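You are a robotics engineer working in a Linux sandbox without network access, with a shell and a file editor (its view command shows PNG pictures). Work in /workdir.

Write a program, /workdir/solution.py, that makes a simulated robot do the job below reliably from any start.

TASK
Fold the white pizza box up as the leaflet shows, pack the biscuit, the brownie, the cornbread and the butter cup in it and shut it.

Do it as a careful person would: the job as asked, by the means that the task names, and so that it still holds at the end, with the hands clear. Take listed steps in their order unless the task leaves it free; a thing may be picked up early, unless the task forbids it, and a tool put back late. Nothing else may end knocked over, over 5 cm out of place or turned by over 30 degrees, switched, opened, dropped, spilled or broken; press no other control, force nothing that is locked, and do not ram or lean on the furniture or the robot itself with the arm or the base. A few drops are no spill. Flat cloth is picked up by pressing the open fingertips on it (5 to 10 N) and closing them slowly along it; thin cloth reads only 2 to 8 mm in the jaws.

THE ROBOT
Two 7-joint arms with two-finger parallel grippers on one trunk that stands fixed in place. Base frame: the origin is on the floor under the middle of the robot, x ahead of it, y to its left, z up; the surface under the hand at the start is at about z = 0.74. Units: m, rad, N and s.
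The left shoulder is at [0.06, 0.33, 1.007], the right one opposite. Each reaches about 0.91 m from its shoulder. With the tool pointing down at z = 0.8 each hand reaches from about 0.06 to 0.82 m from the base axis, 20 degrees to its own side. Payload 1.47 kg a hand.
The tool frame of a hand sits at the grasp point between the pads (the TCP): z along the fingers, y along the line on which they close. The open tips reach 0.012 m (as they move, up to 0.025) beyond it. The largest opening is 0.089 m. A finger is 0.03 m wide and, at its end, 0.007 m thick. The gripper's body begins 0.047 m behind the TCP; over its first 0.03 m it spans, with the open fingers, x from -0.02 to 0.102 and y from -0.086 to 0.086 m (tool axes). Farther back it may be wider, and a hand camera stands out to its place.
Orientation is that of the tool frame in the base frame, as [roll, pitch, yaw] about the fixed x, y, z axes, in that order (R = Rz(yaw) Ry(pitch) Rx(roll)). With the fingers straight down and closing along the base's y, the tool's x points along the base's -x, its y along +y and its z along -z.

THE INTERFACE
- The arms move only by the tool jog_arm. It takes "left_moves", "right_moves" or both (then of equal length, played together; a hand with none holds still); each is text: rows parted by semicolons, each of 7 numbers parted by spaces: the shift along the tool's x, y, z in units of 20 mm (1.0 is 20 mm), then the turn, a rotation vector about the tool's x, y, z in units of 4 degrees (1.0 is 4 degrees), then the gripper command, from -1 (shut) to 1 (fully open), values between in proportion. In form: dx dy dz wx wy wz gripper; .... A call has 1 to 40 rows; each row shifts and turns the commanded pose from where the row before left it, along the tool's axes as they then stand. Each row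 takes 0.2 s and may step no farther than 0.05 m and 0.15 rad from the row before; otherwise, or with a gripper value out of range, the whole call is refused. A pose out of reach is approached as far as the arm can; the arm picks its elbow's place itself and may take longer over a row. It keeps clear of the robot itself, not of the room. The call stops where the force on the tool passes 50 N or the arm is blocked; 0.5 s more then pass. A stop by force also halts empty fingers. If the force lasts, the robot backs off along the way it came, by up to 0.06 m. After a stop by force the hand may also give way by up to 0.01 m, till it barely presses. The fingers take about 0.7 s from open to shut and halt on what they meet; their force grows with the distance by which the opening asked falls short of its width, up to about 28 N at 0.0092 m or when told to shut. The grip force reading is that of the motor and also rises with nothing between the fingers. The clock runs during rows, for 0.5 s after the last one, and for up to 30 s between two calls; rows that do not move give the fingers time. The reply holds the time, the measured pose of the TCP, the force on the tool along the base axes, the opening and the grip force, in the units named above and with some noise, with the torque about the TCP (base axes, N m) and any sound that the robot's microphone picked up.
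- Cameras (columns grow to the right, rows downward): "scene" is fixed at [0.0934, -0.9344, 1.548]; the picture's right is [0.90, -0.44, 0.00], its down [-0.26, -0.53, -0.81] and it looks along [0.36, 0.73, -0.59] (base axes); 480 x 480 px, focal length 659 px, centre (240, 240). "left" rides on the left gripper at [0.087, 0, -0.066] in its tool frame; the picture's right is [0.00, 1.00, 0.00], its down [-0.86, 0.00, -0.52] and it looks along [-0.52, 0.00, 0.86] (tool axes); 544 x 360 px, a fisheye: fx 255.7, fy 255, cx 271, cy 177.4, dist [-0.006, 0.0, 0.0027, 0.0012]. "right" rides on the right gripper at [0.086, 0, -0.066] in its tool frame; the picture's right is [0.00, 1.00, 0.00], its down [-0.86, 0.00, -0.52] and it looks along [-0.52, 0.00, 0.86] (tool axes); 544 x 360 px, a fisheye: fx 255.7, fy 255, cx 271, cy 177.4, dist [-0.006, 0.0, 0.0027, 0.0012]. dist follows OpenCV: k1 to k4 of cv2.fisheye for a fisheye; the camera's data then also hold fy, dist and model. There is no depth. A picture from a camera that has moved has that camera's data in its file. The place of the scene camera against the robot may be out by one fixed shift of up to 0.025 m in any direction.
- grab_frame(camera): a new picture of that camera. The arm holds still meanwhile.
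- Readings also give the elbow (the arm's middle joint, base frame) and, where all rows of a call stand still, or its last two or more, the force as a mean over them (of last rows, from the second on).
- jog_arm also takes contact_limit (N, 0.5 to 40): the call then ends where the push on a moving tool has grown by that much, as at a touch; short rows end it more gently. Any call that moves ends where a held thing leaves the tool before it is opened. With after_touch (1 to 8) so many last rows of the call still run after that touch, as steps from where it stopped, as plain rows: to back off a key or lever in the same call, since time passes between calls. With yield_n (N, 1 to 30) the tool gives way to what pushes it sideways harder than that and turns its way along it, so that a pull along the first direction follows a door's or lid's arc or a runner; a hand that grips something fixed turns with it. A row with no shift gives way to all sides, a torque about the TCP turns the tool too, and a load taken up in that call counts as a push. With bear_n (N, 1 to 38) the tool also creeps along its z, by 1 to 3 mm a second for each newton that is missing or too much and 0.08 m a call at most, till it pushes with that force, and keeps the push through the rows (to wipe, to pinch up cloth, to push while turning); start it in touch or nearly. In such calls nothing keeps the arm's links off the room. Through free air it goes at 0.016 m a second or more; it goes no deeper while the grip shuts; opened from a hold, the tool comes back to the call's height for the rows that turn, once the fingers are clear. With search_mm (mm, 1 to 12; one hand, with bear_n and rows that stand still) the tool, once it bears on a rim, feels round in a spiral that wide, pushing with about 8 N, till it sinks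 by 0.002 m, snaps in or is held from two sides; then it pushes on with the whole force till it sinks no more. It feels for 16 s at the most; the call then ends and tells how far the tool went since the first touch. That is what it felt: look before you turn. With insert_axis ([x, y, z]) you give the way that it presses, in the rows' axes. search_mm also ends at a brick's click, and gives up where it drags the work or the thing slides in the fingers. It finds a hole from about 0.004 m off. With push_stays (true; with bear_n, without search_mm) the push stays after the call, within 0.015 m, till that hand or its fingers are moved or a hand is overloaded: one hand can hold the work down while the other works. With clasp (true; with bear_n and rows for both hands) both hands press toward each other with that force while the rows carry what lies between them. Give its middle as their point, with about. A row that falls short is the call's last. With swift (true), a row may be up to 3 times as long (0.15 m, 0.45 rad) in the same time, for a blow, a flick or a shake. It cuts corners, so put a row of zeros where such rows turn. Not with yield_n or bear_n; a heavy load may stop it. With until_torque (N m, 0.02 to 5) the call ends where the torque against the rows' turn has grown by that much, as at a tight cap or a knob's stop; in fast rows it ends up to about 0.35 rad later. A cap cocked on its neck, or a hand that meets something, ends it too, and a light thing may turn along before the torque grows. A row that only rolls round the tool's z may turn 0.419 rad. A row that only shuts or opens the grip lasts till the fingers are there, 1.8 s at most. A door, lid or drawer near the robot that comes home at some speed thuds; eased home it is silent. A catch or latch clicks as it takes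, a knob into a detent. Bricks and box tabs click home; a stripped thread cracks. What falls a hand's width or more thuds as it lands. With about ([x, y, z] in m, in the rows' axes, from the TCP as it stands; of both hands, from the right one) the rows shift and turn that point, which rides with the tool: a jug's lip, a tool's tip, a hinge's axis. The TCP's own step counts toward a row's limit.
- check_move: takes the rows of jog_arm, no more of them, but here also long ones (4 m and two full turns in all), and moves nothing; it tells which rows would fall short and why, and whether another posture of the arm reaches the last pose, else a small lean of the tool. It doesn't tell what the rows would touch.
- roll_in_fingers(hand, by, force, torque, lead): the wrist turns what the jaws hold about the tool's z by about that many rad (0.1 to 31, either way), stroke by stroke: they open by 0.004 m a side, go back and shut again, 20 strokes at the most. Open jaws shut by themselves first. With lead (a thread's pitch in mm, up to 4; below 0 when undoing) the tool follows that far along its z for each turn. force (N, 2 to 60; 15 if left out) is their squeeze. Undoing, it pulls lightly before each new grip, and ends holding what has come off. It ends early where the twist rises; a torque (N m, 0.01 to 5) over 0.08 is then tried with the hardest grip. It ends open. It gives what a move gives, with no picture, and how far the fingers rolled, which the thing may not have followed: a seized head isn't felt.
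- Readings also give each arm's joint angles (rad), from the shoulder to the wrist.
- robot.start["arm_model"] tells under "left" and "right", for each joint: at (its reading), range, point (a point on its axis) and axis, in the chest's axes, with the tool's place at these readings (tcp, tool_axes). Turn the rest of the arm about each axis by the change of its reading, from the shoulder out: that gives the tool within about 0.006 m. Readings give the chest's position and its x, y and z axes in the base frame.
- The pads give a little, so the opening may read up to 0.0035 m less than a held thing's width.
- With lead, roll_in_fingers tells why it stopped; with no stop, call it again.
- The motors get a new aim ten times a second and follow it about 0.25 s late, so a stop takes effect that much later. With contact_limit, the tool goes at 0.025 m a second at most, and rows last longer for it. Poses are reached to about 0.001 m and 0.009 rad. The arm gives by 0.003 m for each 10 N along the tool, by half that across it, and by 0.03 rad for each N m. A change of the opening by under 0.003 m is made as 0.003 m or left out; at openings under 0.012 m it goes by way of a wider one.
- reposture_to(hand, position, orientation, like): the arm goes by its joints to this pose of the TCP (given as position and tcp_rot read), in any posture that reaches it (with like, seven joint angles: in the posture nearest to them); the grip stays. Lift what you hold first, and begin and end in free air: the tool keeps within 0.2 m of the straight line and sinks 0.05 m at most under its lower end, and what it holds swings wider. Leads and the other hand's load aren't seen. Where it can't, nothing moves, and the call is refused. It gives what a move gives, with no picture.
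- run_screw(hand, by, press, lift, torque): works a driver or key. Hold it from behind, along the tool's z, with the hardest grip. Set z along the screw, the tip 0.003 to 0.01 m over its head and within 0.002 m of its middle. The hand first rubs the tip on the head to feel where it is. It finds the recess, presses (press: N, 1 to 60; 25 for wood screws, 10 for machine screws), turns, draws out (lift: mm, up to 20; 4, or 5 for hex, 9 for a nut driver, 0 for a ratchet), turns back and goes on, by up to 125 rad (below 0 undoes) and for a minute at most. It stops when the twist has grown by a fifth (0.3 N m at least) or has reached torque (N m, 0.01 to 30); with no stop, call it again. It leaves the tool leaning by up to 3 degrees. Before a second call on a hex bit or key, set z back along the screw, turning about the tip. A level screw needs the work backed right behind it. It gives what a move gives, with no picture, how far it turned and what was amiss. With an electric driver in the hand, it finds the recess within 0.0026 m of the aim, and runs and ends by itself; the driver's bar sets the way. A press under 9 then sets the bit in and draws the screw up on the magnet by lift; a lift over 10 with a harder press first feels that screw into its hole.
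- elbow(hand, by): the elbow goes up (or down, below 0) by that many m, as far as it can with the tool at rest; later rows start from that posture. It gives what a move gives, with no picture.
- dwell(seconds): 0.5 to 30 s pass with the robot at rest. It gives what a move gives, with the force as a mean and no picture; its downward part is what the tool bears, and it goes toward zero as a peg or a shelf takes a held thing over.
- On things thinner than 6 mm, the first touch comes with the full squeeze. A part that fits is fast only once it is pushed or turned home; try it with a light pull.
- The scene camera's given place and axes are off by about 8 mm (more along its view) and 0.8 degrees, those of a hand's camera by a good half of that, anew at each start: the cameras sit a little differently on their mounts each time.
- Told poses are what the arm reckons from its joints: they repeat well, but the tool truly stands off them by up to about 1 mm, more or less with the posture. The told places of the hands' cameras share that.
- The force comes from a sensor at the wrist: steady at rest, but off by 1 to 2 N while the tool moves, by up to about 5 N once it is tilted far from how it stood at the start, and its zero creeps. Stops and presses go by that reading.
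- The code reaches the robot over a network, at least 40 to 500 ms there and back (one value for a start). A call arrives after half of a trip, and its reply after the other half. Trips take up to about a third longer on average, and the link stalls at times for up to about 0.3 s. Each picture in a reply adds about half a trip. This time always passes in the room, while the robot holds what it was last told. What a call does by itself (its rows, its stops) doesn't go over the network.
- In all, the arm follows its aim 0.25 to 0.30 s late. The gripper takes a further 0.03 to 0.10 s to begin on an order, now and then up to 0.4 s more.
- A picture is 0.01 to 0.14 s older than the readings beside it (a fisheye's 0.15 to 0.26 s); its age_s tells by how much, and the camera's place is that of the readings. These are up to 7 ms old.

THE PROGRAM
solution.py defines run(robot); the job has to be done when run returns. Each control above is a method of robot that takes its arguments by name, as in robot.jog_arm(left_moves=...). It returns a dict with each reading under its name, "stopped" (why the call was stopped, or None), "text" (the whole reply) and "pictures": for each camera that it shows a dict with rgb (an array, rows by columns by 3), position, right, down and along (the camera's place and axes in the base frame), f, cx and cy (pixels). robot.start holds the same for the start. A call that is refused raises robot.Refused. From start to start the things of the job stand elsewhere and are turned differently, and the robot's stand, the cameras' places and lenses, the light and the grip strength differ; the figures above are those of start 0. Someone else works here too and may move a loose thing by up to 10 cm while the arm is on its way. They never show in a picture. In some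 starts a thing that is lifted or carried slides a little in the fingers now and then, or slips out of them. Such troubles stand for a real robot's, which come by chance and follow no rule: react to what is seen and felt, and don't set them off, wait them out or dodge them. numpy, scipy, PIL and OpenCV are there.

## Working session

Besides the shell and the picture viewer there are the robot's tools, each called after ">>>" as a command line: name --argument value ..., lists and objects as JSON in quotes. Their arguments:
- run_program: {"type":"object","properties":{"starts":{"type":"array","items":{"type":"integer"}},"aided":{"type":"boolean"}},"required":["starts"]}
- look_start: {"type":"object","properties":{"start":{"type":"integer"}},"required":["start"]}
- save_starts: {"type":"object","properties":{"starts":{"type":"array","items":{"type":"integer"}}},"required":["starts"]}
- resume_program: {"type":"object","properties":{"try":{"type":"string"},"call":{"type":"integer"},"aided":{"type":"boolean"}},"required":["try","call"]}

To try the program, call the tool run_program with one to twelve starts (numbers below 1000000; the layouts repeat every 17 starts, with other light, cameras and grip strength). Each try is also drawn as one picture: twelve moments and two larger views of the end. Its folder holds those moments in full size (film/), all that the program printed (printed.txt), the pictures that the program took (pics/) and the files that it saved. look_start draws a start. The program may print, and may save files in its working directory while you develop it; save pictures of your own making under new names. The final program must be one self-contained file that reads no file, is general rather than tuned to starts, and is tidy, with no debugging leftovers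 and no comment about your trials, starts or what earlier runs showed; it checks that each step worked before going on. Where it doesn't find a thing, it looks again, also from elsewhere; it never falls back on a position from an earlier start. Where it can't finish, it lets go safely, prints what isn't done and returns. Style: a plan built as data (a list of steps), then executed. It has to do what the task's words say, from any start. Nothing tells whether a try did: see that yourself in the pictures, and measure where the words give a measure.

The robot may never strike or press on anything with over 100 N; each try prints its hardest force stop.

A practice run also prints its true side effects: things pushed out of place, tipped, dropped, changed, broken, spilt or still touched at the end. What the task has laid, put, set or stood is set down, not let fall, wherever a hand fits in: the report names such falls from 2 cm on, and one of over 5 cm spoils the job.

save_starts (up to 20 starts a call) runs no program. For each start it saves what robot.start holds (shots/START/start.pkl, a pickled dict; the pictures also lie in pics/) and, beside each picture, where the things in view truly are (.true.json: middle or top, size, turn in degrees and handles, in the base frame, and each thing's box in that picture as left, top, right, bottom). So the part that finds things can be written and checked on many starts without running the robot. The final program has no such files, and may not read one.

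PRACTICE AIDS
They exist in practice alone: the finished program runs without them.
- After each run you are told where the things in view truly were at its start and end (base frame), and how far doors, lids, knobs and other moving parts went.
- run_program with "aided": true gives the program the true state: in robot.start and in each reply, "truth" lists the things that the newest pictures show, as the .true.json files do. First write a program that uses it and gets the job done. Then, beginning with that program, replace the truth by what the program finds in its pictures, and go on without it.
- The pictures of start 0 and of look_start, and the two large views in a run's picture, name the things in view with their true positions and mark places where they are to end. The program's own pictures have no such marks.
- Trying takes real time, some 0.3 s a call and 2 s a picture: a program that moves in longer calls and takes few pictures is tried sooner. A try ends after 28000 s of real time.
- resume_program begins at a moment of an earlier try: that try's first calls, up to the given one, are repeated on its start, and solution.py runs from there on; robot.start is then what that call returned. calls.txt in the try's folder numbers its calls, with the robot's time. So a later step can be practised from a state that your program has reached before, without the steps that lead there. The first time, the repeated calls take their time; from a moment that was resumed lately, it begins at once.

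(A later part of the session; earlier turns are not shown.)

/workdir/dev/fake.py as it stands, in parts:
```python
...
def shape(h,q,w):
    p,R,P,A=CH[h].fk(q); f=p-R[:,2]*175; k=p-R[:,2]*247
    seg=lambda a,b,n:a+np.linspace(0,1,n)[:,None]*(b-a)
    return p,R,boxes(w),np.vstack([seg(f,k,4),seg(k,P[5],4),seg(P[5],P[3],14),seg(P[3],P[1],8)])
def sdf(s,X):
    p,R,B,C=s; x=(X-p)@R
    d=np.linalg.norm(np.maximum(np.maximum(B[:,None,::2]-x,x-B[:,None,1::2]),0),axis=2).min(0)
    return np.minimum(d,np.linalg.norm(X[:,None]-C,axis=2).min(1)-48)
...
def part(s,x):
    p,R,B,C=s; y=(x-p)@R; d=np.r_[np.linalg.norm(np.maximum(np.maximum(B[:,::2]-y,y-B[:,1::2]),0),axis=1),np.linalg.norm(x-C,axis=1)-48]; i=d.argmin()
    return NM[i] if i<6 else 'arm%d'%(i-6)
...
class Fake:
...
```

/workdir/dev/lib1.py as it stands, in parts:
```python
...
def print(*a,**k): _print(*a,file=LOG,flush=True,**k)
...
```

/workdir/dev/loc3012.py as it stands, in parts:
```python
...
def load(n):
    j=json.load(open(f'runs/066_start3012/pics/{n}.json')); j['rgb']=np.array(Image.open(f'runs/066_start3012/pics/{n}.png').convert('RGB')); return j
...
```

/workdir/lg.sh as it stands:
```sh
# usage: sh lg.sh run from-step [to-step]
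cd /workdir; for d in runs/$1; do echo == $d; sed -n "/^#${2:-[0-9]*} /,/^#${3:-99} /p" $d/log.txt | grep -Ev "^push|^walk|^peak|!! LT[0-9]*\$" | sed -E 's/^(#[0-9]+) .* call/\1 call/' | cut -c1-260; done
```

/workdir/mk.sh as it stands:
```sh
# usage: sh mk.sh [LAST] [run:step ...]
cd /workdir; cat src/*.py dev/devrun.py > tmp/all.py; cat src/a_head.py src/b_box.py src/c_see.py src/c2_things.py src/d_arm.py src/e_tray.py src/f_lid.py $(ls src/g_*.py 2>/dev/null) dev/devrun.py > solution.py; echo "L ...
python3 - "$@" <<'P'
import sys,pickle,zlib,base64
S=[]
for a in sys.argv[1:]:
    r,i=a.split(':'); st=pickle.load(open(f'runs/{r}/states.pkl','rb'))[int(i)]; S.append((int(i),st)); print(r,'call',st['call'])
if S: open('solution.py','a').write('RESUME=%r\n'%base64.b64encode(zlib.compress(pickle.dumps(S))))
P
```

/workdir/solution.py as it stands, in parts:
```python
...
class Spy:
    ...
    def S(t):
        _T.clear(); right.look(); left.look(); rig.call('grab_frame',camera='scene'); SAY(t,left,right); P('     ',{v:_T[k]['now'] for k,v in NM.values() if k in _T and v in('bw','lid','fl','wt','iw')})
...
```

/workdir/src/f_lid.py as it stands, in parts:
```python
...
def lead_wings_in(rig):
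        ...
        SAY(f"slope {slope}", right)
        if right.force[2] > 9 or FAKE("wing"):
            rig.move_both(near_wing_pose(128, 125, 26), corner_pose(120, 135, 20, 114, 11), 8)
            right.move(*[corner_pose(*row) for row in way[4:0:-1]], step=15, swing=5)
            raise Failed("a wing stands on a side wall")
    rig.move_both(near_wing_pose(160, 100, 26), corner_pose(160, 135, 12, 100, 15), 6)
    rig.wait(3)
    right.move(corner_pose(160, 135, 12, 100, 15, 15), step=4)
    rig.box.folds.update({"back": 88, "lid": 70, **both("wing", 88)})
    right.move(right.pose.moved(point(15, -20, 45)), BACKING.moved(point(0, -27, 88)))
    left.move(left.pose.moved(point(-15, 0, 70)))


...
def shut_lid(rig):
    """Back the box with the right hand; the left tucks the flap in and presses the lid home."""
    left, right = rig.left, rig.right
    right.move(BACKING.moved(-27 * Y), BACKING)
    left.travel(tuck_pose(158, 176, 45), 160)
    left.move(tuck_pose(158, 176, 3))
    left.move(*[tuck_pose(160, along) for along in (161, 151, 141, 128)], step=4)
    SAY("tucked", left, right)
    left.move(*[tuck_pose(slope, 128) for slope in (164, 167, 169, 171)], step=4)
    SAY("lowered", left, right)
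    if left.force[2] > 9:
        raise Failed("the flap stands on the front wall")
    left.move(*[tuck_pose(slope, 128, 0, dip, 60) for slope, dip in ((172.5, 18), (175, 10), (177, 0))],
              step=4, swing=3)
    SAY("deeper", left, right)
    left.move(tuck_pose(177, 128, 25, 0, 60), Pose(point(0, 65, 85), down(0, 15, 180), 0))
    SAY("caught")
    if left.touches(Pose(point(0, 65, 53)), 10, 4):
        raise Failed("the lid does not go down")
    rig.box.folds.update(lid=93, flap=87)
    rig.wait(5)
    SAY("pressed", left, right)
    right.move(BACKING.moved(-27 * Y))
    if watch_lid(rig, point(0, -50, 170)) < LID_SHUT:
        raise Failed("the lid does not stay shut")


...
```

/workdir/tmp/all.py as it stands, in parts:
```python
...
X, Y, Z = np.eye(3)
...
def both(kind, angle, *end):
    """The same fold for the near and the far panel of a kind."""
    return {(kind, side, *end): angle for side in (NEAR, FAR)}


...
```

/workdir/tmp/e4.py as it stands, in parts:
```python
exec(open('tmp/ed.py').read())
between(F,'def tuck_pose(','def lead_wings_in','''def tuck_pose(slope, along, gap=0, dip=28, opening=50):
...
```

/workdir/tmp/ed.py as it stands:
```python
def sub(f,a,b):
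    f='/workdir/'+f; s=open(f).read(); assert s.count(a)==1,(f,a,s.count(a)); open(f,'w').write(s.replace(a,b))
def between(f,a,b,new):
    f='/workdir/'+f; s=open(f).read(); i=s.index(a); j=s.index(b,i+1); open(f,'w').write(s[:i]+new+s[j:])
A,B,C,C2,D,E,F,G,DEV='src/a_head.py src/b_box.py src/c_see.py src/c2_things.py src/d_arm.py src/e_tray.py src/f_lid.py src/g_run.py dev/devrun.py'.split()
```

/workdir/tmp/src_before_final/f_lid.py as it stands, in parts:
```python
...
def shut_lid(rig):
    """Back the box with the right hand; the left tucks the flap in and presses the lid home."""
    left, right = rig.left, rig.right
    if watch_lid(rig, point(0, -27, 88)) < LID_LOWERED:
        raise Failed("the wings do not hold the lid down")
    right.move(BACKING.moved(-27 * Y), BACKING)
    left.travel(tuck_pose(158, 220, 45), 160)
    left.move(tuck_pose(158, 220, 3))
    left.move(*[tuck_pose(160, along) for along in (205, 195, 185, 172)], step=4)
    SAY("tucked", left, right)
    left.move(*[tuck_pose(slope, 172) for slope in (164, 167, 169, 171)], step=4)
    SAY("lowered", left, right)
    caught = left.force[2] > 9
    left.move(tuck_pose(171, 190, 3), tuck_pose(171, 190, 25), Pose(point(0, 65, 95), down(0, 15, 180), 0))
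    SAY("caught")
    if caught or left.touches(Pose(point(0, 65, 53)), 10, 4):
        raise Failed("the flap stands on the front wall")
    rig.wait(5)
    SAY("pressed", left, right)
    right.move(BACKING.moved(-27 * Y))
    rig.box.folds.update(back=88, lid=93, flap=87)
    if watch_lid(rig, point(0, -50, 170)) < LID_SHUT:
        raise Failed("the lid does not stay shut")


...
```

```bash
cd /workdir && cat src/c_see.py; cat dev/mont.py
```

```text
# ------------------------------------------------------------------------------------------ seeing

MOUNT_SPREAD = np.array([4, 4, 7, 0.45, 0.45, 0.45, 1])


class View:
    """One picture of a hand's camera.

    mount tells how the camera truly sits: its shift, its turn and by how many pixels bright things
    bleed over their edges.
    """

    def __init__(self, picture, mount, hands):
        self.picture, self.mount, self.hands = picture, mount, hands
        axes = np.column_stack([picture[name] for name in ("right", "down", "along")])
        self.axes = Rotation.from_matrix(axes).as_matrix()
        self.eye = 1000 * np.array(picture["position"])
        rgb = cv2.GaussianBlur(np.asarray(picture["rgb"], np.float32), (0, 0), 0.7)
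        self.light = np.log(rgb[..., :2].mean(2) + 12)
        tints = -np.diff(np.log(rgb + 8))
        self.tints = tints - np.percentile(tints[(rgb.min(2) > 40) & (rgb.max(2) < 250)], 15, axis=0)

    def project(self, points):
        """The pixels at which the fisheye shows these points of the base frame."""
        lens = self.picture
        points = (points - self.eye) @ self.axes - self.mount[:3]
        turn = Rotation.from_rotvec(np.radians(self.mount[3:6])).as_matrix()
        x, y, z = np.moveaxis(points @ turn, -1, 0)
        radius = np.hypot(x, y) + 1e-9
        angle = np.arctan2(radius, z)
        scale = angle * np.polyval([*lens["dist"][::-1], 1], angle ** 2) / radius
        return np.stack([lens["cx"] + lens["f"] * x * scale, lens["cy"] + lens["fy"] * y * scale], -1)

    def light_at(self, pixels, order=0):
        return map_coordinates(self.light, [pixels[..., 1], pixels[..., 0]], order=order, cval=np.nan)

    def shows(self, points):
        """Which of these points lie in the picture and behind neither hand."""
        pixels = self.project(points)
        radius = np.linalg.norm(pixels - [self.picture["cx"], self.picture["cy"]], axis=1)
        hidden = np.any([behind_hand(points, self.eye, *hand) for hand in self.hands], 0)
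        return np.isfinite(self.light_at(pixels)) & (radius < 0.49 * self.light.shape[1]) & ~hidden

    def tint_at(self, pixels):
        """How much redder and yellower than the grey table these pixels are."""
        rows, columns = np.clip(np.round(pixels[:, ::-1]), 0, np.subtract(self.light.shape, 1)).T
        return self.tints[rows.astype(int), columns.astype(int)]

    def contrast(self, inside, outside):
        """From -1 to 1, how clearly each inside point is brighter than its outside one."""
        step = self.light_at(self.project(inside)) - self.light_at(self.project(outside))
        return np.nan_to_num(np.tanh(step / 0.15))

    def find_steps(self, points, along, off, reach):
        """The steps from bright to dark near these edge points: if found, where, and their normals."""
        pixels = self.project(points)
        normals = unit(self.project(points + along) - pixels)[:, ::-1] * [1, -1]
        normals *= np.sign(((self.project(points + off) - pixels) * normals).sum(1, keepdims=True))
        offsets = np.arange(-reach - 0.75, reach + 0.76, 0.25)
        light = np.exp(self.light_at(pixels[:, None] + normals[:, None] * offsets[:, None], 1))
        steps = np.nan_to_num((light[:, :-6] - light[:, 6:]) / light.mean(1, keepdims=True))
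        offsets, top = offsets[3:-3], steps.max(1)
        peak = offsets[steps.argmax(1)]
        weights = np.maximum(steps - 0.6 * top[:, None], 1e-9) * (abs(offsets - peak[:, None]) < 2)
        middle = weights @ offsets / weights.sum(1)
        return (top > 0.05) & (abs(peak) < reach), pixels + normals * middle[:, None], normals


def search(edges, places):
    """The place at which the edges (view, bright points, dark points) show best, and their sum."""
    scores = np.concatenate([
        sum(view.contrast(placed(bright, some), placed(dark, some)).sum(1) for view, bright, dark in edges)
        for some in np.array_split(places, len(places) // 4000 + 1)])
    return places[scores.argmax()], scores.max()


class Box:
    """What is known of the box: its place on the table and the angle of each crease."""

    def __init__(self, place, folds):
        self.place, self.folds = place, dict(folds)

    def edges_in(self, view):
        """The rim points at which the view should step from bright to dark, and the way to dark.

        Faces that look up are brighter than what surrounds them, and cut edges are dark stripes.
        """
        points, along, outward, normal = box_rims(self.folds)
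        eye = local(view.eye, self.place)
        across = unit(np.cross(eye - points, along))
        scale = view.picture["f"] / np.linalg.norm(eye - points, axis=1)
        bent = RIM_IS_OUTSIDE & [self.folds.get(name, 0) > 60 for name in RIM_CREASES]
        bright = (normal[:, 2] > 0.7) & (dot(normal, unit(eye - points)) > 0.3) & (RIM_IS_CUT | bent)
        stripe = (RIM_IS_CUT & (points[:, 2] > 5) & (dot(outward, eye - points) > 0)
                  & (2 * HALF_CARD * abs(dot(normal, across)) * scale > 1.2))
        toward_dark = np.where(bright[:, None], outward, -normal)
        probes = points + 0.5 * normal + np.where(bright[:, None], -3, 1) * outward
        chosen = np.flatnonzero((bright | stripe) & ~behind_card(probes, eye, self.folds)
                                & view.shows(placed(points, self.place)))
        return chosen, (across * np.sign(dot(across, toward_dark))[:, None])[chosen]

    def search_flat(self, views, middle, reach):
        """Search widely for the outline of the panels that still lie on the table."""
        points, _, outward, normal = box_rims(self.folds)
        lying = (normal[:, 2] > 0.99) & (points[:, 2] < 8)
        lying &= ~behind_card(points + 12 * outward - 5 * Z, 1e4 * Z, self.folds)
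        points, outward = points[lying][::3], outward[lying][::3]
        for step, gap in ((12, 12, 3), 11), ((4, 4, 1), 5):
            edges = [(view, points - gap * outward, points + gap * outward) for view in views]
            middle, reach = search(edges, grid(middle, reach, step))[0], (20, 20, 5)
        self.place = middle

    def search(self, views, reach, gap):
        """Search round the present place for all edges, and tell how well they show."""
        points = box_rims(self.folds)[0]
        edges = [(view, points[chosen] - gap * off, points[chosen] + gap * off)
                 for view in views for chosen, off in [self.edges_in(view)]]
        places = grid(self.place, (reach, reach, reach / 3), (gap, gap, gap / 2))
        self.place, score = search(edges, places)
        return score

    def search_fold(self, views, name, angles):
        """Give this crease the one of these angles at which the edges show best."""
        def score(angle):
            self.folds[name] = angle
            return self.search(views, 0, 2)

        self.folds[name] = max(angles, key=score)

    def fit(self, views, mounts=(), play=4):
        """Fit the place, within its play, the folds and these camera mounts to the edges in the views.

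        Returns the share of the edge points that agree with the pictures.
        """
        creases = list(self.folds)
        guess = np.concatenate([self.place, list(self.folds.values()), *mounts])
        fold_play = [0.3 if abs(angle - 90) < 8.5 else 3 for angle in self.folds.values()]
        spread = np.concatenate([[play, play, play / 2], fold_play, *[MOUNT_SPREAD for _ in mounts]])

        def misses(change, matches):
            values = guess + change * spread
            self.place = values[:3]
            self.folds.update(zip(creases, values[3:]))
            for mount, part in zip(mounts, values[3 + len(creases):].reshape(-1, 7)):
                mount[:] = part
            points = placed(box_rims(self.folds)[0], self.place)
            return np.concatenate([np.tile(change / 20, 100), *[
                dot(view.project(points[chosen]) - pixels, normals) + view.mount[6]
                for view, chosen, pixels, normals in matches]])

        change = np.zeros(len(guess))
        for reach in 7, 4, 2:
            points, along = box_rims(self.folds)[:2]
            matches, expected, turn = [], 0, rot(Z, self.place[2]).T
            for view in views:
                chosen, off = self.edges_in(view)
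                found, pixels, normals = view.find_steps(
                    placed(points[chosen], self.place), along[chosen] @ turn, off @ turn, reach)
                matches.append((view, chosen[found], pixels[found], normals[found]))
                expected += len(chosen)
            change = least_squares(misses, change, args=(matches,), loss="cauchy",
                                   f_scale=reach / 4, ftol=1e-4).x
            left = misses(change, matches)[100 * len(change):]
        return (abs(left) < 1.2).sum() / max(expected, 130 * len(views))


import sys,glob
from PIL import Image,ImageDraw
ds=sorted(glob.glob('runs/'+sys.argv[1])); W,H=240,200
im=Image.new('RGB',(W*6,H*((len(ds)+2)//3)))
for i,d in enumerate(ds):
    L=sorted(glob.glob(d+'/pics/*_left.png'))
    for j,f in enumerate((L[-3],L[-1])):
        p=Image.open(f).crop((110,0,434,270)).resize((W,H)); ImageDraw.Draw(p).text((3,3),d[-3:],fill='cyan')
        im.paste(p,((i%3*2+j)*W,i//3*H))
im.save('tmp/mont_%s.png'%sys.argv[1][:3])
```

```bash
cd /workdir && python3 - <<'P'
exec(open('tmp/ed.py').read())
sub(F,'''rig.box.folds.update({"back": 88, "lid": 70, **both("wing", 88)})''','''rig.box.folds.update({"back": 90.5, "lid": 69, **both("wing", 87)})''')
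sub(F,'''rig.box.folds.update(lid=93, flap=87)''','''rig.box.folds.update(back=88, lid=93, flap=87)''')
P
sh lg.sh 067_start3012 12 17 | head -70; for r in 068 069 070; do sh lg.sh ${r}_start3012 21 | head -24; done
```

```text
== runs/067_start3012
#12 call 179 t=392 24,5,-1,36 6,32,34,-92
shift [4.6 0.9 7. ] e[0.5 -1.3 -0.5]
pinch 2.7 R[-90.7 -34.2 14. ] F[-0.2 0.4 0.1] e[0.9 -0.3 -0.5]
 loc 0.77 1 e[0.3 -2.3 -0.3]
#13 call 183 t=400 13,-2,26,79 1,30,31,-98
 loc 0.80 1 e[0.4 -1.4 -0.3]
pinch 9.5 L[0.4 92.9 17.1] F[-0.1 0.2 0.3] e[-0.6 -1.2 -0.3]
under R[-110.2 -259.2 66.6] F[0.2 0.1 0. ] e[1.1 1.5 -0.3]
pinch 3.0 R[-110.7 -243. 131.1] F[-0.7 -2.7 0.1] e[0.6 -0.4 -0.3] lid=7
hooked e[0.6 -0.4 -0.3]
pinch 2.7 R[-111.5 -68.4 195. ] F[-0.3 -0.7 -1. ] e[0.4 -1.4 -0.3] lid=9
raised e[0.2 -2.4 -0.3] lid=2
#14 call 202 t=445 22,7,-3,45 -12,14,54,-42
pinch 3.0 R[-82. -180.4 180.9] F[-0.4 1.1 -1.1] e[0.4 -1.4 -0.3] nw=100
#15 call 207 t=459 23,7,-4,46 -26,31,35,36
 loc 0.67 1 e[0.4 -1.4 -0.3]
pinch 2.7 R[111.2 -262.4 112.3] F[0. 0. 0.2] e[0.4 -1.4 -0.3] lid=-1
pinch 3.0 R[83.2 -249.1 131.8] F[0.6 -1.8 1.2] e[0.4 -1.4 -0.3] fwg=99 fl=-4
#16 call 219 t=493 23,7,-4,46 -46,58,7,-74
 loc 0.71 1 e[0.4 -1.4 -0.3] fl=-1
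pinch 2.7 R[-20.3 -301.2 135.6] F[-0.2 -0.3 0.2] e[0.4 -1.4 -0.3] nw=57
pinch 2.7 R[-20.5 -282.9 136.5] F[-0.1 0.8 0.1] e[0.4 -1.4 -0.3] fl=100
 loc 0.68 1 e[0.4 -1.3 -0.3] fl=57
#17 call 233 t=532 23,7,-3,46 -31,55,-11,32
== runs/068_start3012
== runs/069_start3012
== runs/070_start3012sed: can't read runs/068_start3012/log.txt: No such file or directory
sed: can't read runs/069_start3012/log.txt: No such file or directory
```

```bash
cd /workdir && python3 dev/mont.py "066*"; python3 - <<'P'
import pickle,glob,numpy as np
np.set_printoptions(precision=1,suppress=True)
for d in sorted(glob.glob('runs/0[56]*'))[-45:]:
    try:
        rec=pickle.load(open(d+'/rec.pkl','rb')); st=pickle.load(open(d+'/states.pkl','rb'))
    except Exception as e: continue
    L=[(r['step'],t) for r in rec for k,t in r['truth'].items() if 'leaflet' in k]
    if not L or 1 not in st: continue
    fx=st[1]['fixtures']; n=29*19
    foot=fx[:n][np.abs(fx[:n,2]-740)<.1]; 
    a,b=foot[0],foot[-1]
    t0,t1=L[0][1],L[-1][1]
    print(d[5:],'found foot',foot.mean(0)[:2],'yaw %.1f'%(np.degrees(np.arctan2(-(b-a)[0],(b-a)[1]))),'true',np.array(t0['centre'])*1000,t0['yaw'],'moved',(np.array(t1['centre'])-t0['centre'])*1000,round(t1['yaw']-t0['yaw'],1),L[0][0],L[-1][0])
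print(t0)
P
```

```text
Traceback (most recent call last):
  File "<stdin>", line 9, in <module>
KeyError: 'fixtures'
```

View /workdir/tmp/mont_066.png

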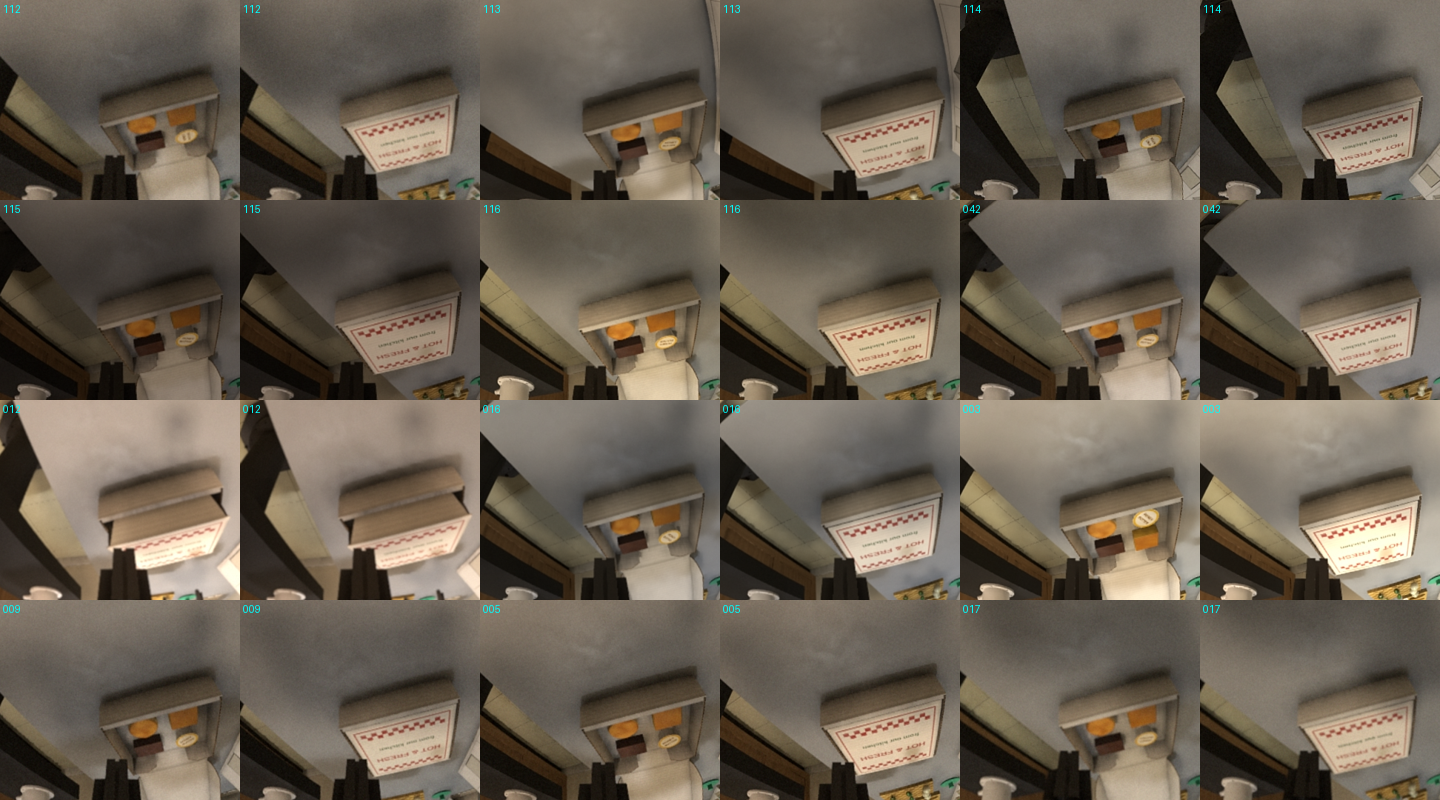

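```bash
cd /workdir && cat runs/070_start3012/log.txt | cut -c1-200 | head -30; python3 - <<'P'
import pickle,glob,numpy as np
np.set_printoptions(precision=1,suppress=True)
for d in sorted(glob.glob('runs/0[56]*'))[-65:]:
    try:
        rec=pickle.load(open(d+'/rec.pkl','rb')); st=pickle.load(open(d+'/states.pkl','rb'))
    except Exception as e: continue
    L=[(r['step'],t) for r in rec for k,t in r['truth'].items() if 'leaflet' in k]
    if not L or 1 not in st or 'rig' not in st[1] or 'fixtures' not in st[1]['rig']: continue
    fx=st[1]['rig']['fixtures']; n=29*19
    foot=fx[:n][np.abs(fx[:n,2]-740)<.1]; 
    a,b=foot[0],foot[-1]
    t0,t1=L[0][1],L[-1][1]
    print(d[5:],'foot',foot.mean(0)[:2],'yaw %.1f'%(np.degrees(np.arctan2(-(b-a)[0],(b-a)[1]))),'true',np.array(t0['centre'])*1000,t0['yaw'],'moved',(np.array(t1['centre'])-t0['centre'])*1000,round(t1['yaw']-t0['yaw'],1),L[0][0],L[-1][0])
    T=t0
print(T)
P
```

```text
#22 tuck the flap in and press the lid shut call 353 t=802 22,-11,21,82 -22,39,21,-102
backed L[-51.9 172.3 174.5] F[-0.3 1.1 -0.7] R[0.6 -112.3 26.3] F[-0.1 -0.4 0.2] e[-1. -0.2 0.6] ns=90 fs=89 fw=90 wt=82 iw=97 bw=90 lid=68 nw=87 fwg=87 fl=56
      {'wt': 82.1, 'iw': 96.9, 'bw': 90.5, 'lid': 68.4, 'fl': 56.3}
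tucked L[14.9 50.3 95.4] F[0.2 5.4 1.5] R[0.1 -113.6 26.2] F[-0.5 -3.7 0.5] e[-1. -0.2 0.6] bw=88 lid=72 fl=109
      {'wt': 82.1, 'iw': 96.9, 'bw': 87.8, 'lid': 72.5, 'fl': 109.1}
lowered L[15.3 55.2 67. ] F[-0.6 3.4 1.3] R[0.2 -113.5 26.2] F[-0.2 -3.4 0.4] e[-1. -0.2 0.6] lid=82 fl=111
      {'wt': 82.1, 'iw': 96.9, 'bw': 88.1, 'lid': 82.4, 'fl': 111.3}
free L[0.5 65.2 95. ] F[-0.3 1. -0.7] R[0.1 -111.6 26.1] F[0.2 -0.2 0. ] e[-2.9 5.3 0.6] fbe=89 fl=91
      {'wt': 82.1, 'iw': 96.9, 'bw': 86.5, 'lid': 81.9, 'fl': 90.7}
False
pressed L[0.3 65.6 54.3] F[-0.2 1.6 2.4] R[0.2 -111.5 26.1] F[0.1 -0.1 0.1] e[-2.9 5.3 0.6] lid=93 fl=87
      {'wt': 82.1, 'iw': 96.9, 'bw': 87.4, 'lid': 92.7, 'fl': 87.0}
END e[-2.9 5.3 0.6]
last e[-2.9 5.3 0.6]
052_start11 foot [ 754.9 -105.3] yaw -3.5 true [ 844. -103.  873.] -92.0 moved [0. 0. 0.] 0.0 1 1
053_start11 foot [754.9 -93.4] yaw -2.5 true [ 844. -103.  873.] -92.0 moved [0. 0. 0.] 0.0 1 1
054_start11 foot [ 754.8 -105.5] yaw -2.5 true [ 844. -103.  873.] -92.0 moved [0. 0. 0.] 0.0 1 1
055_start19 foot [ 821.  -344.8] yaw -4.5 true [ 911. -339.  873.] -95.0 moved [0. 0. 0.] 0.0 2 2
055_start25 foot [ 707.4 -250.7] yaw -8.5 true [ 812. -260.  873.] -97.0 moved [0. 0. 0.] 0.0 21 21
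055_start37 foot [723.4 -84.5] yaw -11.5 true [817. -83. 873.] -100.0 moved [0. 0. 0.] 0.0 21 21
056_start28 foot [754.3 -90.1] yaw -2.5 true [ 844. -103.  873.] -92.0 moved [ 5. -2.  0.] 1.0 1 22
056_start29 foot [ 670.3 -238.9] yaw -5.0 true [ 769. -229.  873.] -94.0 moved [0. 0. 0.] 0.0 21 21
067_start3012 foot [723.  -77.9] yaw -11.5 true [818. -81. 873.] -100.0 moved [0. 0. 0.] 0.0 21 21
{'name': 'leaflet', 'centre': [0.818, -0.081, 0.873], 'size': [0.42, 0.193, 0.265], 'yaw': -100.0, 'tilt': 0, 'foot_top_z': [0.74, 1.005]}
```

```bash
cd /workdir && cat dev/fake2.py; ls dev; python3 - <<'P'
import json,glob
for s in range(17):
    T={}
    for f in glob.glob(f'shots/{s}/pics/*.true.json'):
        j=json.load(open(f))
        for t in (j if isinstance(j,list) else j.get('things',j.get('truth',[]))): T[t['name']]=t
    if 'leaflet' in T: print(s,T['leaflet']['centre'],T['leaflet']['yaw'],T.get('white pizza box',{}).get('centre'),T.get('white pizza box',{}).get('yaw'))
P
```

```text
"""kinematic stand-in for the whole program"""
import sys; sys.argv,args=sys.argv[:1],sys.argv[1:]
src=open('/workdir/dev/fake.py').read().split("if __name__")[0].replace("('send','go','fly','still')","('call','play','move','travel','touches','ease_to','stay','f','run','execute','<lambda>','unwind')").replace('"posture" not in tag','1')
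exec(src)
from scipy.spatial import cKDTree
code=open('/workdir/solution.py').read()
import re
code=re.sub(r'raise Failed\((?!f"\{control|\'gave)','Failed(',code).replace('if arm.reading("grasp_force") >= food.grip','if 1').replace('missing / 2.2','0')
tot={}
for n in eval(args[0]):
    S={}; exec(compile(code,'sol','exec'),S); f=Fake(n); b=LAY[n]['white pizza box']; tr=np.array([b['centre'][0]*1000,b['centre'][1]*1000,S['wrap'](b['yaw']-180)])
    def sw(s,*a): s.place=tr; return 1
    S['Box'].search_flat=sw; S['Box'].fit=lambda *a,**k:1; S['Rig'].locate=lambda *a,**k:None; S['Arm'].lost_load=lambda s:False
    V=[S['View'](f.start['pictures'][h],np.zeros(7),[]) for h in('left','right')]; fl=S['find_leaflet']; fc=S['find_clutter']
    S['find_leaflet']=lambda v,p:fl(V,p); S['find_clutter']=lambda v,p:fc(V[1],p)
    S['find_food']=lambda v,fd,around,r:around if r<200 else np.array([*np.array(LAY[n][fd.name]['centre'][:2])*1000,LAY[n][fd.name]['yaw']])
    ps=S['plan_shift']
    def cached(rig,work,ob):
        k='cache_%d_%d_%d_%d.pkl'%(n,len(work),ob.data.sum(),rig.box.place.sum())
        if not os.path.exists(k): pickle.dump(ps(rig,work,ob),open(k,'wb'))
        return pickle.load(open(k,'rb'))
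    S['plan_shift']=cached
    if len(args)>1: S['PLANLOG']=lambda a,l,p,q:p+q<400 and l>15 and print(a[0],l,'%.0f+%.0f'%(p,q),end='\n' if (a,l)==('right',45) else '; ')
    S['check_fold']=lambda *a:0; S['FOODLOG']=lambda *a:0; S['run'](f); log=open('log.txt').read().split('\n')
    print(n,*[re.sub(r' e\[.*','',l)[6:] for l in log if l.startswith('shift ')],'|',*['%s%s/%s'%(l.split()[1][0],l.split()[3],l.split('lean ')[1].split()[0]) for l in log if l.startswith('carry')],*[l for l in log if l.startswith('EXC')],flush=True)
    for k,r in f.rep.items(): tot.setdefault(k.split('>')[0],[]).append((n,*r))
print('time %.0f'%f.t)
for k,v in tot.items():
    v=np.array(v); i=[v[:,1].argmin(),v[:,2].argmax(),v[:,3].argmax(),v[:,4].argmax()]; bad=[v[i[0],1]<8,v[i[1],2]>1,v[i[2],3]>634,v[i[3],4]>140]
    if any(bad): print(k,{w for (a,m),w in WHO.items() if a.split(">")[0]==k and m==v[i[0],0]} if bad[0] else '',*['%s %.0f(#%d)'%(t,v[j,c+1],v[j,0]) for c,(t,j,x) in enumerate(zip(('clear','ikerr','wrist','q7'),i,bad)) if x])
devrun.py
e1.py
e2.py
e3.py
e4.py
e5.py
e6.py
e7.py
e8.py
evallid.py
evalloc.py
fake.py
fake2.py
lay2.py
layouts.pkl
layouts.py
leaflets.pkl
lib0.py
lib1.py
loc3012.py
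mont.py
off.py
show.py
st.py
st_v1.py
vis.py
8 [0.797, -0.254, 0.873] -98.0 [0.455, -0.169, 0.741] 156.0
```

```bash
cd /workdir && cat dev/fake.py; python3 - <<'P'
import pickle
L=pickle.load(open('dev/layouts.pkl','rb'))
for n in range(17):
    l=L[n].get('leaflet'); b=L[n]['white pizza box']
    print(n,l and (l['centre'],l['yaw']),b['centre'],b['yaw'])
print(pickle.load(open('dev/leaflets.pkl','rb')))
P
```

```text
"""kinematic stand-in: reports reach problems and arm-arm clearance"""
import sys,os,pickle,numpy as np,traceback
from scipy.spatial.transform import Rotation as Rot
os.chdir('/workdir/tmp')
G={}; exec(open('../dev/lib1.py').read(),G); CH=G['CH']; tiplen=G['tiplen']
LAY=pickle.load(open('../dev/layouts.pkl','rb'))
def boxes(w):
    t=tiplen(w); z=lambda h:24.5-h
    return np.array([[-15,15,-12-w/2,12+w/2,t-45,t],[-15,15,-49-.42*w,49+.42*w,t-80,t-52],[-33,33,-52,52,z(175),z(71)],[70,102,-20,20,z(110),z(73)],[33,85,-8,8,z(150),z(110)],[-62,-30,-20,20,z(150),z(105)]])
def pts(B):
    g=np.array([[i,j,k] for i in (0,.25,.5,.75,1) for j in (0,.25,.5,.75,1) for k in (0,.33,.66,1)])
    return np.vstack([b[::2]+g*(b[1::2]-b[::2]) for b in B])
def shape(h,q,w):
    p,R,P,A=CH[h].fk(q); f=p-R[:,2]*175; k=p-R[:,2]*247
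    seg=lambda a,b,n:a+np.linspace(0,1,n)[:,None]*(b-a)
    return p,R,boxes(w),np.vstack([seg(f,k,4),seg(k,P[5],4),seg(P[5],P[3],14),seg(P[3],P[1],8)])
def sdf(s,X):
    p,R,B,C=s; x=(X-p)@R
    d=np.linalg.norm(np.maximum(np.maximum(B[:,None,::2]-x,x-B[:,None,1::2]),0),axis=2).min(0)
    return np.minimum(d,np.linalg.norm(X[:,None]-C,axis=2).min(1)-48)
NM=['fing','link','body','cam','mount','bbox']
def part(s,x):
    p,R,B,C=s; y=(x-p)@R; d=np.r_[np.linalg.norm(np.maximum(np.maximum(B[:,::2]-y,y-B[:,1::2]),0),axis=1),np.linalg.norm(x-C,axis=1)-48]; i=d.argmin()
    return NM[i] if i<6 else 'arm%d'%(i-6)
def clear(a,b):
    best=(999,None)
    for x,y in((a,b),(b,a)):
        X=np.vstack([x[0]+pts(x[2])@x[1].T,x[3]]); d=sdf(y,X); d[-len(x[3]):]-=48; i=d.argmin()
        if d[i]<best[0]: best=(d[i],X[i])
    return best[0],'L.%s/R.%s'%(part(a,best[1]),part(b,best[1]))
WHO={}
class Fake:
    class Refused(Exception): pass
    def __init__(s,n):
        s.start=pickle.load(open(f'../shots/{n}/start.pkl','rb')); T=dict(LAY[n])
        for k in G['SH']: T['white pizza box '+k]={'name':'white pizza box '+k,'now':0,'centre':None}
        del T['white pizza box lid']; s.n=n; s.truth=list(T.values()); s.start['truth']=s.truth; s.t=0
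        s.q={h:np.array(s.start[h+'_joint angles']) for h in CH}; s.w={h:88.8 for h in CH}; s.rep={}
        s.pose={h:(np.array(s.start[h+'_position'])*1000,Rot.from_euler('xyz',s.start[h+'_tcp_rot']).as_matrix()) for h in CH}
    def out(s,stop=None):
        o={'time':s.t,'stopped':stop,'text':'','truth':s.truth,'pictures':s.start['pictures']}
        for h,(p,R) in s.pose.items(): o.update({h+'_position':p/1000,h+'_tcp_rot':Rot.from_matrix(R).as_euler('xyz'),h+'_joint angles':s.q[h],h+'_gripper_width':s.w[h]/1000,h+'_wrist_force':[5,5,0],h+'_moment':[0,0,0],h+'_grasp_force':0})
        return o
    def put(s,h,p,R,like=None):
        q=np.array(s.q[h] if like is None else like); q[2]=0; s.pose[h]=(p,R); q2,e=CH[h].ik(p,R,q); s.q[h]=q2 if e*300<1 else q; return e
    def look(s,hs,e):
        tag='>'.join('%s:%d'%(f.name,f.lineno) for f in traceback.extract_stack() if f.filename=='sol' and f.name not in('send','go','fly','still'))
        r=s.rep.setdefault(tag,[999,0,0,0]); c=clear(*[shape(h,s.q[h],s.w[h]) for h in CH])
        if c[0]<r[0]: r[0]=c[0]; WHO[tag,s.n]=c[1]
        r[1]=max(r[1],e*300)
        for h in hs*int("posture" not in tag):
            P=CH[h].fk(s.q[h])[2]; r[2]=max(r[2],np.linalg.norm(P[5]-P[1])); r[3]=max(r[3],abs(np.degrees(s.q[h][6])))
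            bad=(s.q[h]<CH[h].rng[:,0])|(s.q[h]>CH[h].rng[:,1])
            if bad.any(): r[1]=901+bad.argmax()
    def jog_arm(s,left_moves=None,right_moves=None,contact_limit=None,**kw):
        M={h:[np.array(r.split(),float) for r in m.split(';')] for h,m in(('left',left_moves),('right',right_moves)) if m}; s.t+=1
        for i in range(len(list(M.values())[0])):
            e=0; s.t+=.2
            for h in M:
                r=M[h][i]; p,R=s.pose[h]; s.w[h]=(r[6]+1)*44.4; p=p+R@r[:3]*20; R=R@Rot.from_rotvec(np.radians(r[3:6]*4)).as_matrix(); e=max(e,s.put(h,p,R))
                if contact_limit:
                    s.t+=max(0,np.linalg.norm(r[:3])*20/25-.2)
                    if p[2]+R[2,2]*tiplen(s.w[h])-15*abs(R[2,0])-(6.3+s.w[h]/2)*abs(R[2,1])<740: return s.out('touch')
            s.look(list(M),e)
        return s.out()
    def reposture_to(s,hand,position,orientation,like=None):
        s.t+=5; s.look([hand],s.put(hand,np.array(position)*1000,Rot.from_euler('xyz',orientation).as_matrix(),like)); return s.out()
    def dwell(s,seconds): s.t+=seconds; return s.out()
    def grab_frame(s,camera): return s.out()
if __name__=='__main__':
    src=open('../solution.py').read().replace("raise RuntimeError('slipped')",'pass'); tot={}
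    for n in eval(sys.argv[1]):
        S={}; exec(compile(src,'sol','exec'),S); f=Fake(n)
        try: S['run'](f)
        except Exception: print(n,traceback.format_exc()[-400:])
        for k,r in f.rep.items(): tot.setdefault(k,[]).append((n,*r))
    print('time %.0f'%f.t)
    for k,v in tot.items():
        v=np.array(v); i=[v[:,1].argmin(),v[:,2].argmax(),v[:,3].argmax(),v[:,4].argmax()]; bad=[v[i[0],1]<15,v[i[1],2]>1,v[i[2],3]>632,v[i[3],4]>130]
        if any(bad): print(k,WHO[k,int(v[i[0],0])] if bad[0] else '',*['%s %.0f(#%d)'%(t,v[j,c+1],v[j,0]) for c,(t,j,x) in enumerate(zip(('clear','ikerr','wrist','q7'),i,bad)) if x])
0 None [0.528, -0.017, 0.741] 177.0
1 None [0.519, -0.238, 0.741] -167.0
2 None [0.638, -0.263, 0.741] 158.0
3 None [0.481, 0.019, 0.741] -173.0
4 None [0.641, -0.22, 0.741] -174.0
5 None [0.546, -0.208, 0.741] 159.0
6 None [0.553, -0.237, 0.741] -179.0
7 None [0.539, -0.199, 0.741] -173.0
8 ([0.797, -0.254, 0.873], -98.0) [0.455, -0.169, 0.741] 156.0
9 None [0.572, -0.25, 0.741] 171.0
10 None [0.62, -0.101, 0.741] -178.0
11 None [0.547, -0.102, 0.741] 143.0
12 None [0.442, -0.111, 0.741] 172.0
13 None [0.615, -0.146, 0.741] 166.0
14 None [0.494, -0.236, 0.741] 158.0
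15 None [0.617, -0.198, 0.741] -173.0
16 None [0.595, -0.142, 0.741] 161.0
{0: array([744. , -83. ,  -2.5]), 1: array([ 792. , -256. ,   -4.5]), 2: array([ 806. , -325. ,   -5.5]), 3: array([709. , -67. ,  -9.5]), 4: array([ 914. , -186. ,   -1.5]), 5: array([ 795. , -206. ,   -1.5]), 6: array([ 769., -229.,   -5.]), 7: array([ 758., -195.,  -10.]), 8: array([ 704., -253.,   -8.]), 9: array([ 809., -282.,   -7.]), 10: array([ 869., -167.,    1.]), 11: array([ 766., -108.,   -1.]), 12: array([ 673. , -149. ,   -4.5]), 13: array([ 849. , -238. ,   -7.5]), 14: array([ 836. , -218. ,   -2.5]), 15: array([ 845. , -182. ,    2.5]), 16: array([ 784. , -226. ,   -8.5])}
```

```bash
cd /workdir && python3 - <<'P'
import pickle,glob,numpy as np,re,os
np.set_printoptions(precision=1,suppress=True)
TR={};FO={}
for d in sorted(glob.glob('runs/*')):
    if not os.path.exists(d+'/states.pkl'): continue
    try:
        rec=pickle.load(open(d+'/rec.pkl','rb')); st=pickle.load(open(d+'/states.pkl','rb'))
    except Exception as e: continue
    n=int(d.split('start')[1])%17
    for r in rec:
        t=r.get('truth',{}).get('leaflet')
        if t: TR.setdefault(n,[]).append((d[5:8],r.get('step'),tuple(t['centre'][:2]),t['yaw']))
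    for s in st.values():
        fx=s.get('rig',{}).get('fixtures') if isinstance(s,dict) else None
        if fx is not None:
            foot=fx[np.abs(fx[:,2]-740)<.1]; a,b=foot[0],foot[-1]
            FO.setdefault(n,[]).append(np.r_[foot.mean(0)[:2],np.degrees(np.arctan2(-(b-a)[0],(b-a)[1]))]); break
for n in range(17):
    print(n,sorted(set((a,c,y) for a,b,c,y in TR.get(n,[])))[:5],np.unique(np.round(FO.get(n,[[0]])),axis=0).tolist())
pickle.dump((TR,FO),open('dev/leaf2.pkl','wb'))
P
grep -l leaflet runs/062_start105/* runs/062_start105/film/*.json 2>/dev/null | head; ls runs/062_start105/film | head -30
```

```text
0 [('049', (0.842, -0.081), -92.0)] [[746.0, -85.0, -2.0], [749.0, -84.0, -2.0], [749.0, -84.0, -1.0]]
1 [] [[795.0, -270.0, -6.0], [795.0, -264.0, -5.0], [795.0, -262.0, -5.0]]
2 [('049', (0.911, -0.339), -95.0), ('055', (0.911, -0.339), -95.0)] [[818.0, -340.0, -6.0], [821.0, -345.0, -5.0], [821.0, -344.0, -5.0], [821.0, -336.0, -5.0]]
3 [('055', (0.817, -0.083), -100.0), ('067', (0.818, -0.081), -100.0)] [[723.0, -85.0, -11.0], [723.0, -78.0, -11.0], [724.0, -82.0, -11.0]]
4 [] [[917.0, -188.0, -2.0], [917.0, -188.0, -1.0], [920.0, -179.0, -1.0]]
5 [] [[801.0, -194.0, -1.0]]
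6 [] [[775.0, -236.0, -5.0], [775.0, -226.0, -6.0]]
7 [] [[757.0, -196.0, -9.0], [757.0, -188.0, -9.0], [757.0, -185.0, -9.0]]
8 [('055', (0.812, -0.26), -97.0)] [[705.0, -254.0, -8.0], [707.0, -251.0, -9.0], [708.0, -252.0, -8.0]]
9 [] [[810.0, -269.0, -6.0]]
10 [('061', (0.959, -0.148), -88.0)] [[868.0, -153.0, 2.0]]
11 [('050', (0.844, -0.103), -92.0), ('051', (0.844, -0.103), -92.0), ('052', (0.844, -0.103), -92.0), ('053', (0.844, -0.103), -92.0), ('054', (0.844, -0.103), -92.0)] [[752.0, -109.0, -2.0], [754.0, -90.0, -2.0], [755.0, -105.0, -3.0], [755.0, -105.0, -2.0], [755.0, -97.0, -2.0], [755.0, -93.0, -2.0]]
12 [('050', (0.769, -0.23), -96.0), ('056', (0.769, -0.229), -94.0)] [[669.0, -239.0, -5.0], [669.0, -238.0, -5.0], [670.0, -239.0, -5.0]]
13 [] [[840.0, -258.0, -6.0]]
14 [] [[833.0, -208.0, -3.0]]
15 [] [[841.0, -188.0, 4.0]]
16 [] [[783.0, -233.0, -9.0]]
runs/062_start105/solution.py
00_0s.png
01_42s.png
02_77s.png
03_113s.png
04_157s.png
05_229s.png
06_287s.png
07_404s.png
08_505s.png
09_699s.png
10_825s.png
11_958s.png
```

```bash
cd /workdir && sh mk.sh && python3 - <<'P'
s=open('dev/fake2.py').read()
s=s.replace("S['find_leaflet']=lambda v,p:fl(V,p);","lf=np.mean(FO[n],0); S['find_leaflet']=lambda v,p:lf; f.leaf=S['placed'](S['lattice']((0,-210,0),(0,210,265),8)@np.array([[1,0,0],[0,1,0],[.73,0,1]])-[6,0,0],lf); f.near={};")
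s=s.replace("tot={}\n","""tot={}
FO=pickle.load(open('/workdir/dev/leaf2.pkl','rb'))[1]
_look=Fake.look
def look(s,hs,e):
    _look(s,hs,e)
    for h in hs:
        sh=shape(h,s.q[h],s.w[h]); X=s.leaf[np.linalg.norm(s.leaf-sh[0]+100*sh[1][:,2],axis=1)<260]
        if len(X):
            d=sdf(sh,X); i=d.argmin()
            if d[i]<12:
                tag='%d '%S['_rig'][1]+'>'.join('%s:%d'%(f.name,f.lineno) for f in traceback.extract_stack() if f.filename=='sol' and f.name not in('call','play','move','touches','ease_to','stay','f','run','execute','<lambda>','cross'))
                s.near[tag]=min(s.near.get(tag,(99,)),(round(d[i]),h,part(sh,X[i]),int((d<.01).sum()),round(X[i][2]-740)))
Fake.look=look
""",1)
s=s.replace("    for k,r in f.rep.items()","    for k,r in f.near.items(): print('    leaflet',k,*r)\n    for k,r in f.rep.items()")
s=s.replace("k='cache_%d_%d_%d_%d.pkl'%(n,","k='cache%s_%d_%d_%d_%d.pkl'%(os.environ.get('V',''),n,")
open('dev/fake3.py','w').write(s)
P
nproc; for l in "[3,0]" "[8,2]" "[11,16]" "[12,6]"; do (V=a python3 dev/fake3.py "$l" > tmp/f3_$l.txt 2>&1 &) ; done; sleep 200; cat tmp/f3_*
```

```text
2
11 |
    leaflet 4 fold_side:1116>lift_edge:1073 10 right cam 0 70
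    leaflet 4 fold_side:1116>lift_edge:1075 10 right cam 0 70
    leaflet 4 fold_side:1116>lift_edge:1084 0 right cam 1 55
    leaflet 7 fold_ear:1208 10 left fing 0 8
16 [-80. 40. 24.] [0. -10. 6.] |
    leaflet 4 fold_side:1116>lift_edge:1072 11 right cam 0 70
    leaflet 4 fold_side:1116>lift_edge:1073 9 right cam 0 70
    leaflet 4 fold_side:1116>lift_edge:1075 9 right cam 0 70
    leaflet 4 fold_side:1116>lift_edge:1084 8 right cam 0 55
time 791
survey:970  q7 168(#16)
fold_wing:1422  q7 141(#16)
lower_lid:1670  wrist 643(#11)
12 |
    leaflet 4 fold_side:1116>lift_edge:1084 2 right cam 0 47
6 [-80. 40. 24.] [0. -10. 6.] |
    leaflet 4 fold_side:1116>lift_edge:1072 12 right cam 0 70
    leaflet 4 fold_side:1116>lift_edge:1073 9 right cam 0 70
    leaflet 4 fold_side:1116>lift_edge:1075 9 right cam 0 70
    leaflet 4 fold_side:1116>lift_edge:1084 1 right cam 0 55
time 776
survey:970  q7 167(#6)
roll_front:1287  wrist 636(#6)
fold_wing:1422  q7 145(#12)
lower_lid:1670  ikerr 907(#12) q7 176(#12)
3 |
0 [0. -10. 6.] |
    leaflet 4 fold_side:1116>lift_edge:1075 12 right cam 0 62
    leaflet 19 pack:1583>carry:1555>reach_for:1545 10 left fing 0 39
time 771
survey:970  q7 173(#3)
fold_wing:1422  q7 140(#3)
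lower_lid:1670  ikerr 907(#3) q7 208(#3)
8 [0. 0. 12.] [70. 10. 15.] | l18/10 r16/0 l15/0
    leaflet 4 fold_side:1116>lift_edge:1072 10 right cam 0 70
    leaflet 4 fold_side:1116>lift_edge:1073 8 right cam 0 70
    leaflet 4 fold_side:1116>lift_edge:1075 8 right cam 0 70
    leaflet 4 fold_side:1116>lift_edge:1084 0 right cam 1 55
2 [-80. 40. 24.] [-50. 50. -12.] [14. 0. 0. 0. 0. 2. 102. 0. 0. 21.] [-50. -30. 9.] [16. 0. 0. 0. 0. 10. 99. 0. 0. 54.] [-80. 40. 24.] [0. 10. -9.] | r44/20 l0/0 r34/30 r19/10 l65/38
time 837
survey:970  ikerr 907(#2) q7 177(#2)
roll_front:1287  wrist 636(#2)
fold_wing:1422  q7 141(#8)
```

```bash
cd /workdir && sed -n 205,225p runs/066_start3012/calls.txt | cut -c1-250; sh lg.sh 067_start3012 2 5 | head -30; grep -E "^walk|^push" runs/067_start3012/log.txt | sed -n 8,14p; sh lg.sh 063_start105 15 16; ls runs/063_start105 runs/063_start105/pics | head -40
```

```text
205 458.2 s jog_arm
206 459.4 s jog_arm
207 460.6 s jog_arm
208 464.5 s jog_arm
209 464.6 s grab_frame
210 471.9 s jog_arm
211 474.6 s jog_arm
212 475.8 s jog_arm
213 479.6 s jog_arm
214 481.3 s reposture_to
215 482.6 s jog_arm
216 483.8 s jog_arm
217 485.0 s jog_arm
218 489.0 s jog_arm
219 490.2 s reposture_to
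220 493.9 s jog_arm
221 494.0 s grab_frame
222 498.5 s jog_arm
223 501.1 s jog_arm
224 502.1 s jog_arm
225 503.8 s jog_arm
== runs/067_start3012
#2 call 54 t=115 3,4,28,68 -12,41,14,10
shift [-1. -9.9 0.4] e[-0.2 -1. -0.1]
#3 call 54 t=115 3,4,28,68 -12,41,14,10
shift [-1. -9.9 0.4] e[-0.2 -1. -0.1]
 loc 0.89 1 e[0.3 -0.7 -0.1]
pinch 2.7 R[-90.8 -35.3 15.3] F[-0.4 -0.2 3. ] e[0.3 -0.7 -0.1] ns=90
pinch 2.7 R[-91.1 -34.5 15.3] F[-1.1 0.3 4.6] e[-0. -0.1 -0.5]
 loc 0.95 1 e[0.4 -0.7 -0.4] ns=80
#4 call 67 t=152 3,5,28,70 -52,83,-1,-68
unwound [-80.1 18.9 83.2 34.4 -0.5 -44.5 1.8] R[-101.6 -401.1 270. ] F[-0.2 0.1 0.2] e[0.4 -0.7 -0.4]
 loc 0.90 1 e[-0.6 -0.6 -0.2]
 loc 0.95 1 e[-0.4 -0.2 -0.3]
 loc 0.88 1 e[0.1 -0.3 0.3] fs=80 ffe=-1
changed [100. 98.2] e[0.1 -0.3 0.3]
#5 call 93 t=210 15,20,76,-23 -2,9,23,58
push R[156.1 -21.9 0.7] F[6.7 -0.4 2.8] e[-0.4 -0.2 -0.3]
push R[156. -21.9 0.6] F[7. -2.4 4. ] e[-0.4 -0.2 -0.3]
push R[155.9 -22.1 0.5] F[8.8 -1.3 3.1] e[-0.4 -0.2 -0.3]
walk R[153.5 -21.1 3.2] F[6.9 -1.2 0.8] e[-2.4 0.1 -0.3] fs=6
walk R[154.4 -18.1 3.5] F[7.1 -0.7 0.4] e[-2.4 0.1 -0.3]
walk R[151.8 -18.6 5.5] F[10.8 0.6 -2.7] e[-2.4 0.1 -0.3] fs=13
walk R[139. -19.7 28.3] F[7.3 0.4 0.4] e[-2.4 0.1 -0.3] fs=44
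== runs/063_start105
#15 call 208 t=522 23,7,-4,46 -27,31,36,36
 loc 0.71 1 e[0.7 -1.1 0.1]
FAIL the right hand met something on its way [('fold_wing', 1418), ('take_wing', 1371), ('ease_to', 673)]
at L[-0.6 93. 17. ] F[0.4 -0.3 -0.1] R[111.7 -263.1 117.2] F[-2.3 -1.3 -1. ] e[-0.3 -0.8 0.1] lid=-1
[array([ 23.,  17.,   7., 130.,  -4.,  33.,  46.]), array([-38.,  56.,  45.,  78.,  17.,  75., -23.])]
#15 call 223 t=557 -9,-2,-1,-10 -11,-0,0,-11
 loc 0.84 1 e[0.7 -1.8 0.4] nw=57
pinch 9.7 L[1.5 92. 18.7] F[-0.1 0.9 3.3] e[-0.3 -1.6 0.4] bw=35
 loc 0.63 1 bw~33 e[-0.3 -1.6 0.4]
pinch 2.7 R[110.2 -263.3 107.7] F[-2.3 -2.6 0.2] e[-0.3 -1.6 0.4]
pinch 3.2 R[81.8 -250.3 128. ] F[-1.9 -3.4 0.6] e[-0.3 -1.6 -0.6] fwg=100 fl=-3
#16 call 242 t=609 3,26,-15,53 -30,26,33,-89
runs/063_start105:
calls.txt
film
film.png
log.txt
pics
printed.txt
rec.pkl
solution.py
states.pkl

runs/063_start105/pics:
000_left.json
000_left.png
000_right.json
000_right.png
000_scene.json
000_scene.png
001_left.json
001_left.png
002_right.json
002_right.png
011_right.json
011_right.png
013_right.json
013_right.png
016_right.json
016_right.png
019_right.json
019_right.png
021_right.json
021_right.png
025_left.json
025_left.png
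028_left.json
028_left.png
030_left.json
030_left.png
033_left.json
033_left.png
```

```bash
cd /workdir && ls runs/063_start105/pics | grep scene; python3 - <<'P'
from PIL import Image
import glob
fs=sorted(glob.glob('runs/063_start105/pics/*scene.png'))
n=int(fs[1].split('/')[-1][:3])
a=Image.open(fs[1]).resize((720,720)); b=Image.open('runs/063_start105/pics/%03d_left.png'%(n+1)); c=Image.open('runs/063_start105/pics/%03d_right.png'%(n+2))
im=Image.new('RGB',(720+544,720)); im.paste(a,(0,0)); im.paste(b,(720,0)); im.paste(c,(720,360)); im.save('tmp/v.png')
P
```

```text
000_scene.json
000_scene.png
254_scene.json
254_scene.png
301_scene.json
301_scene.png
```

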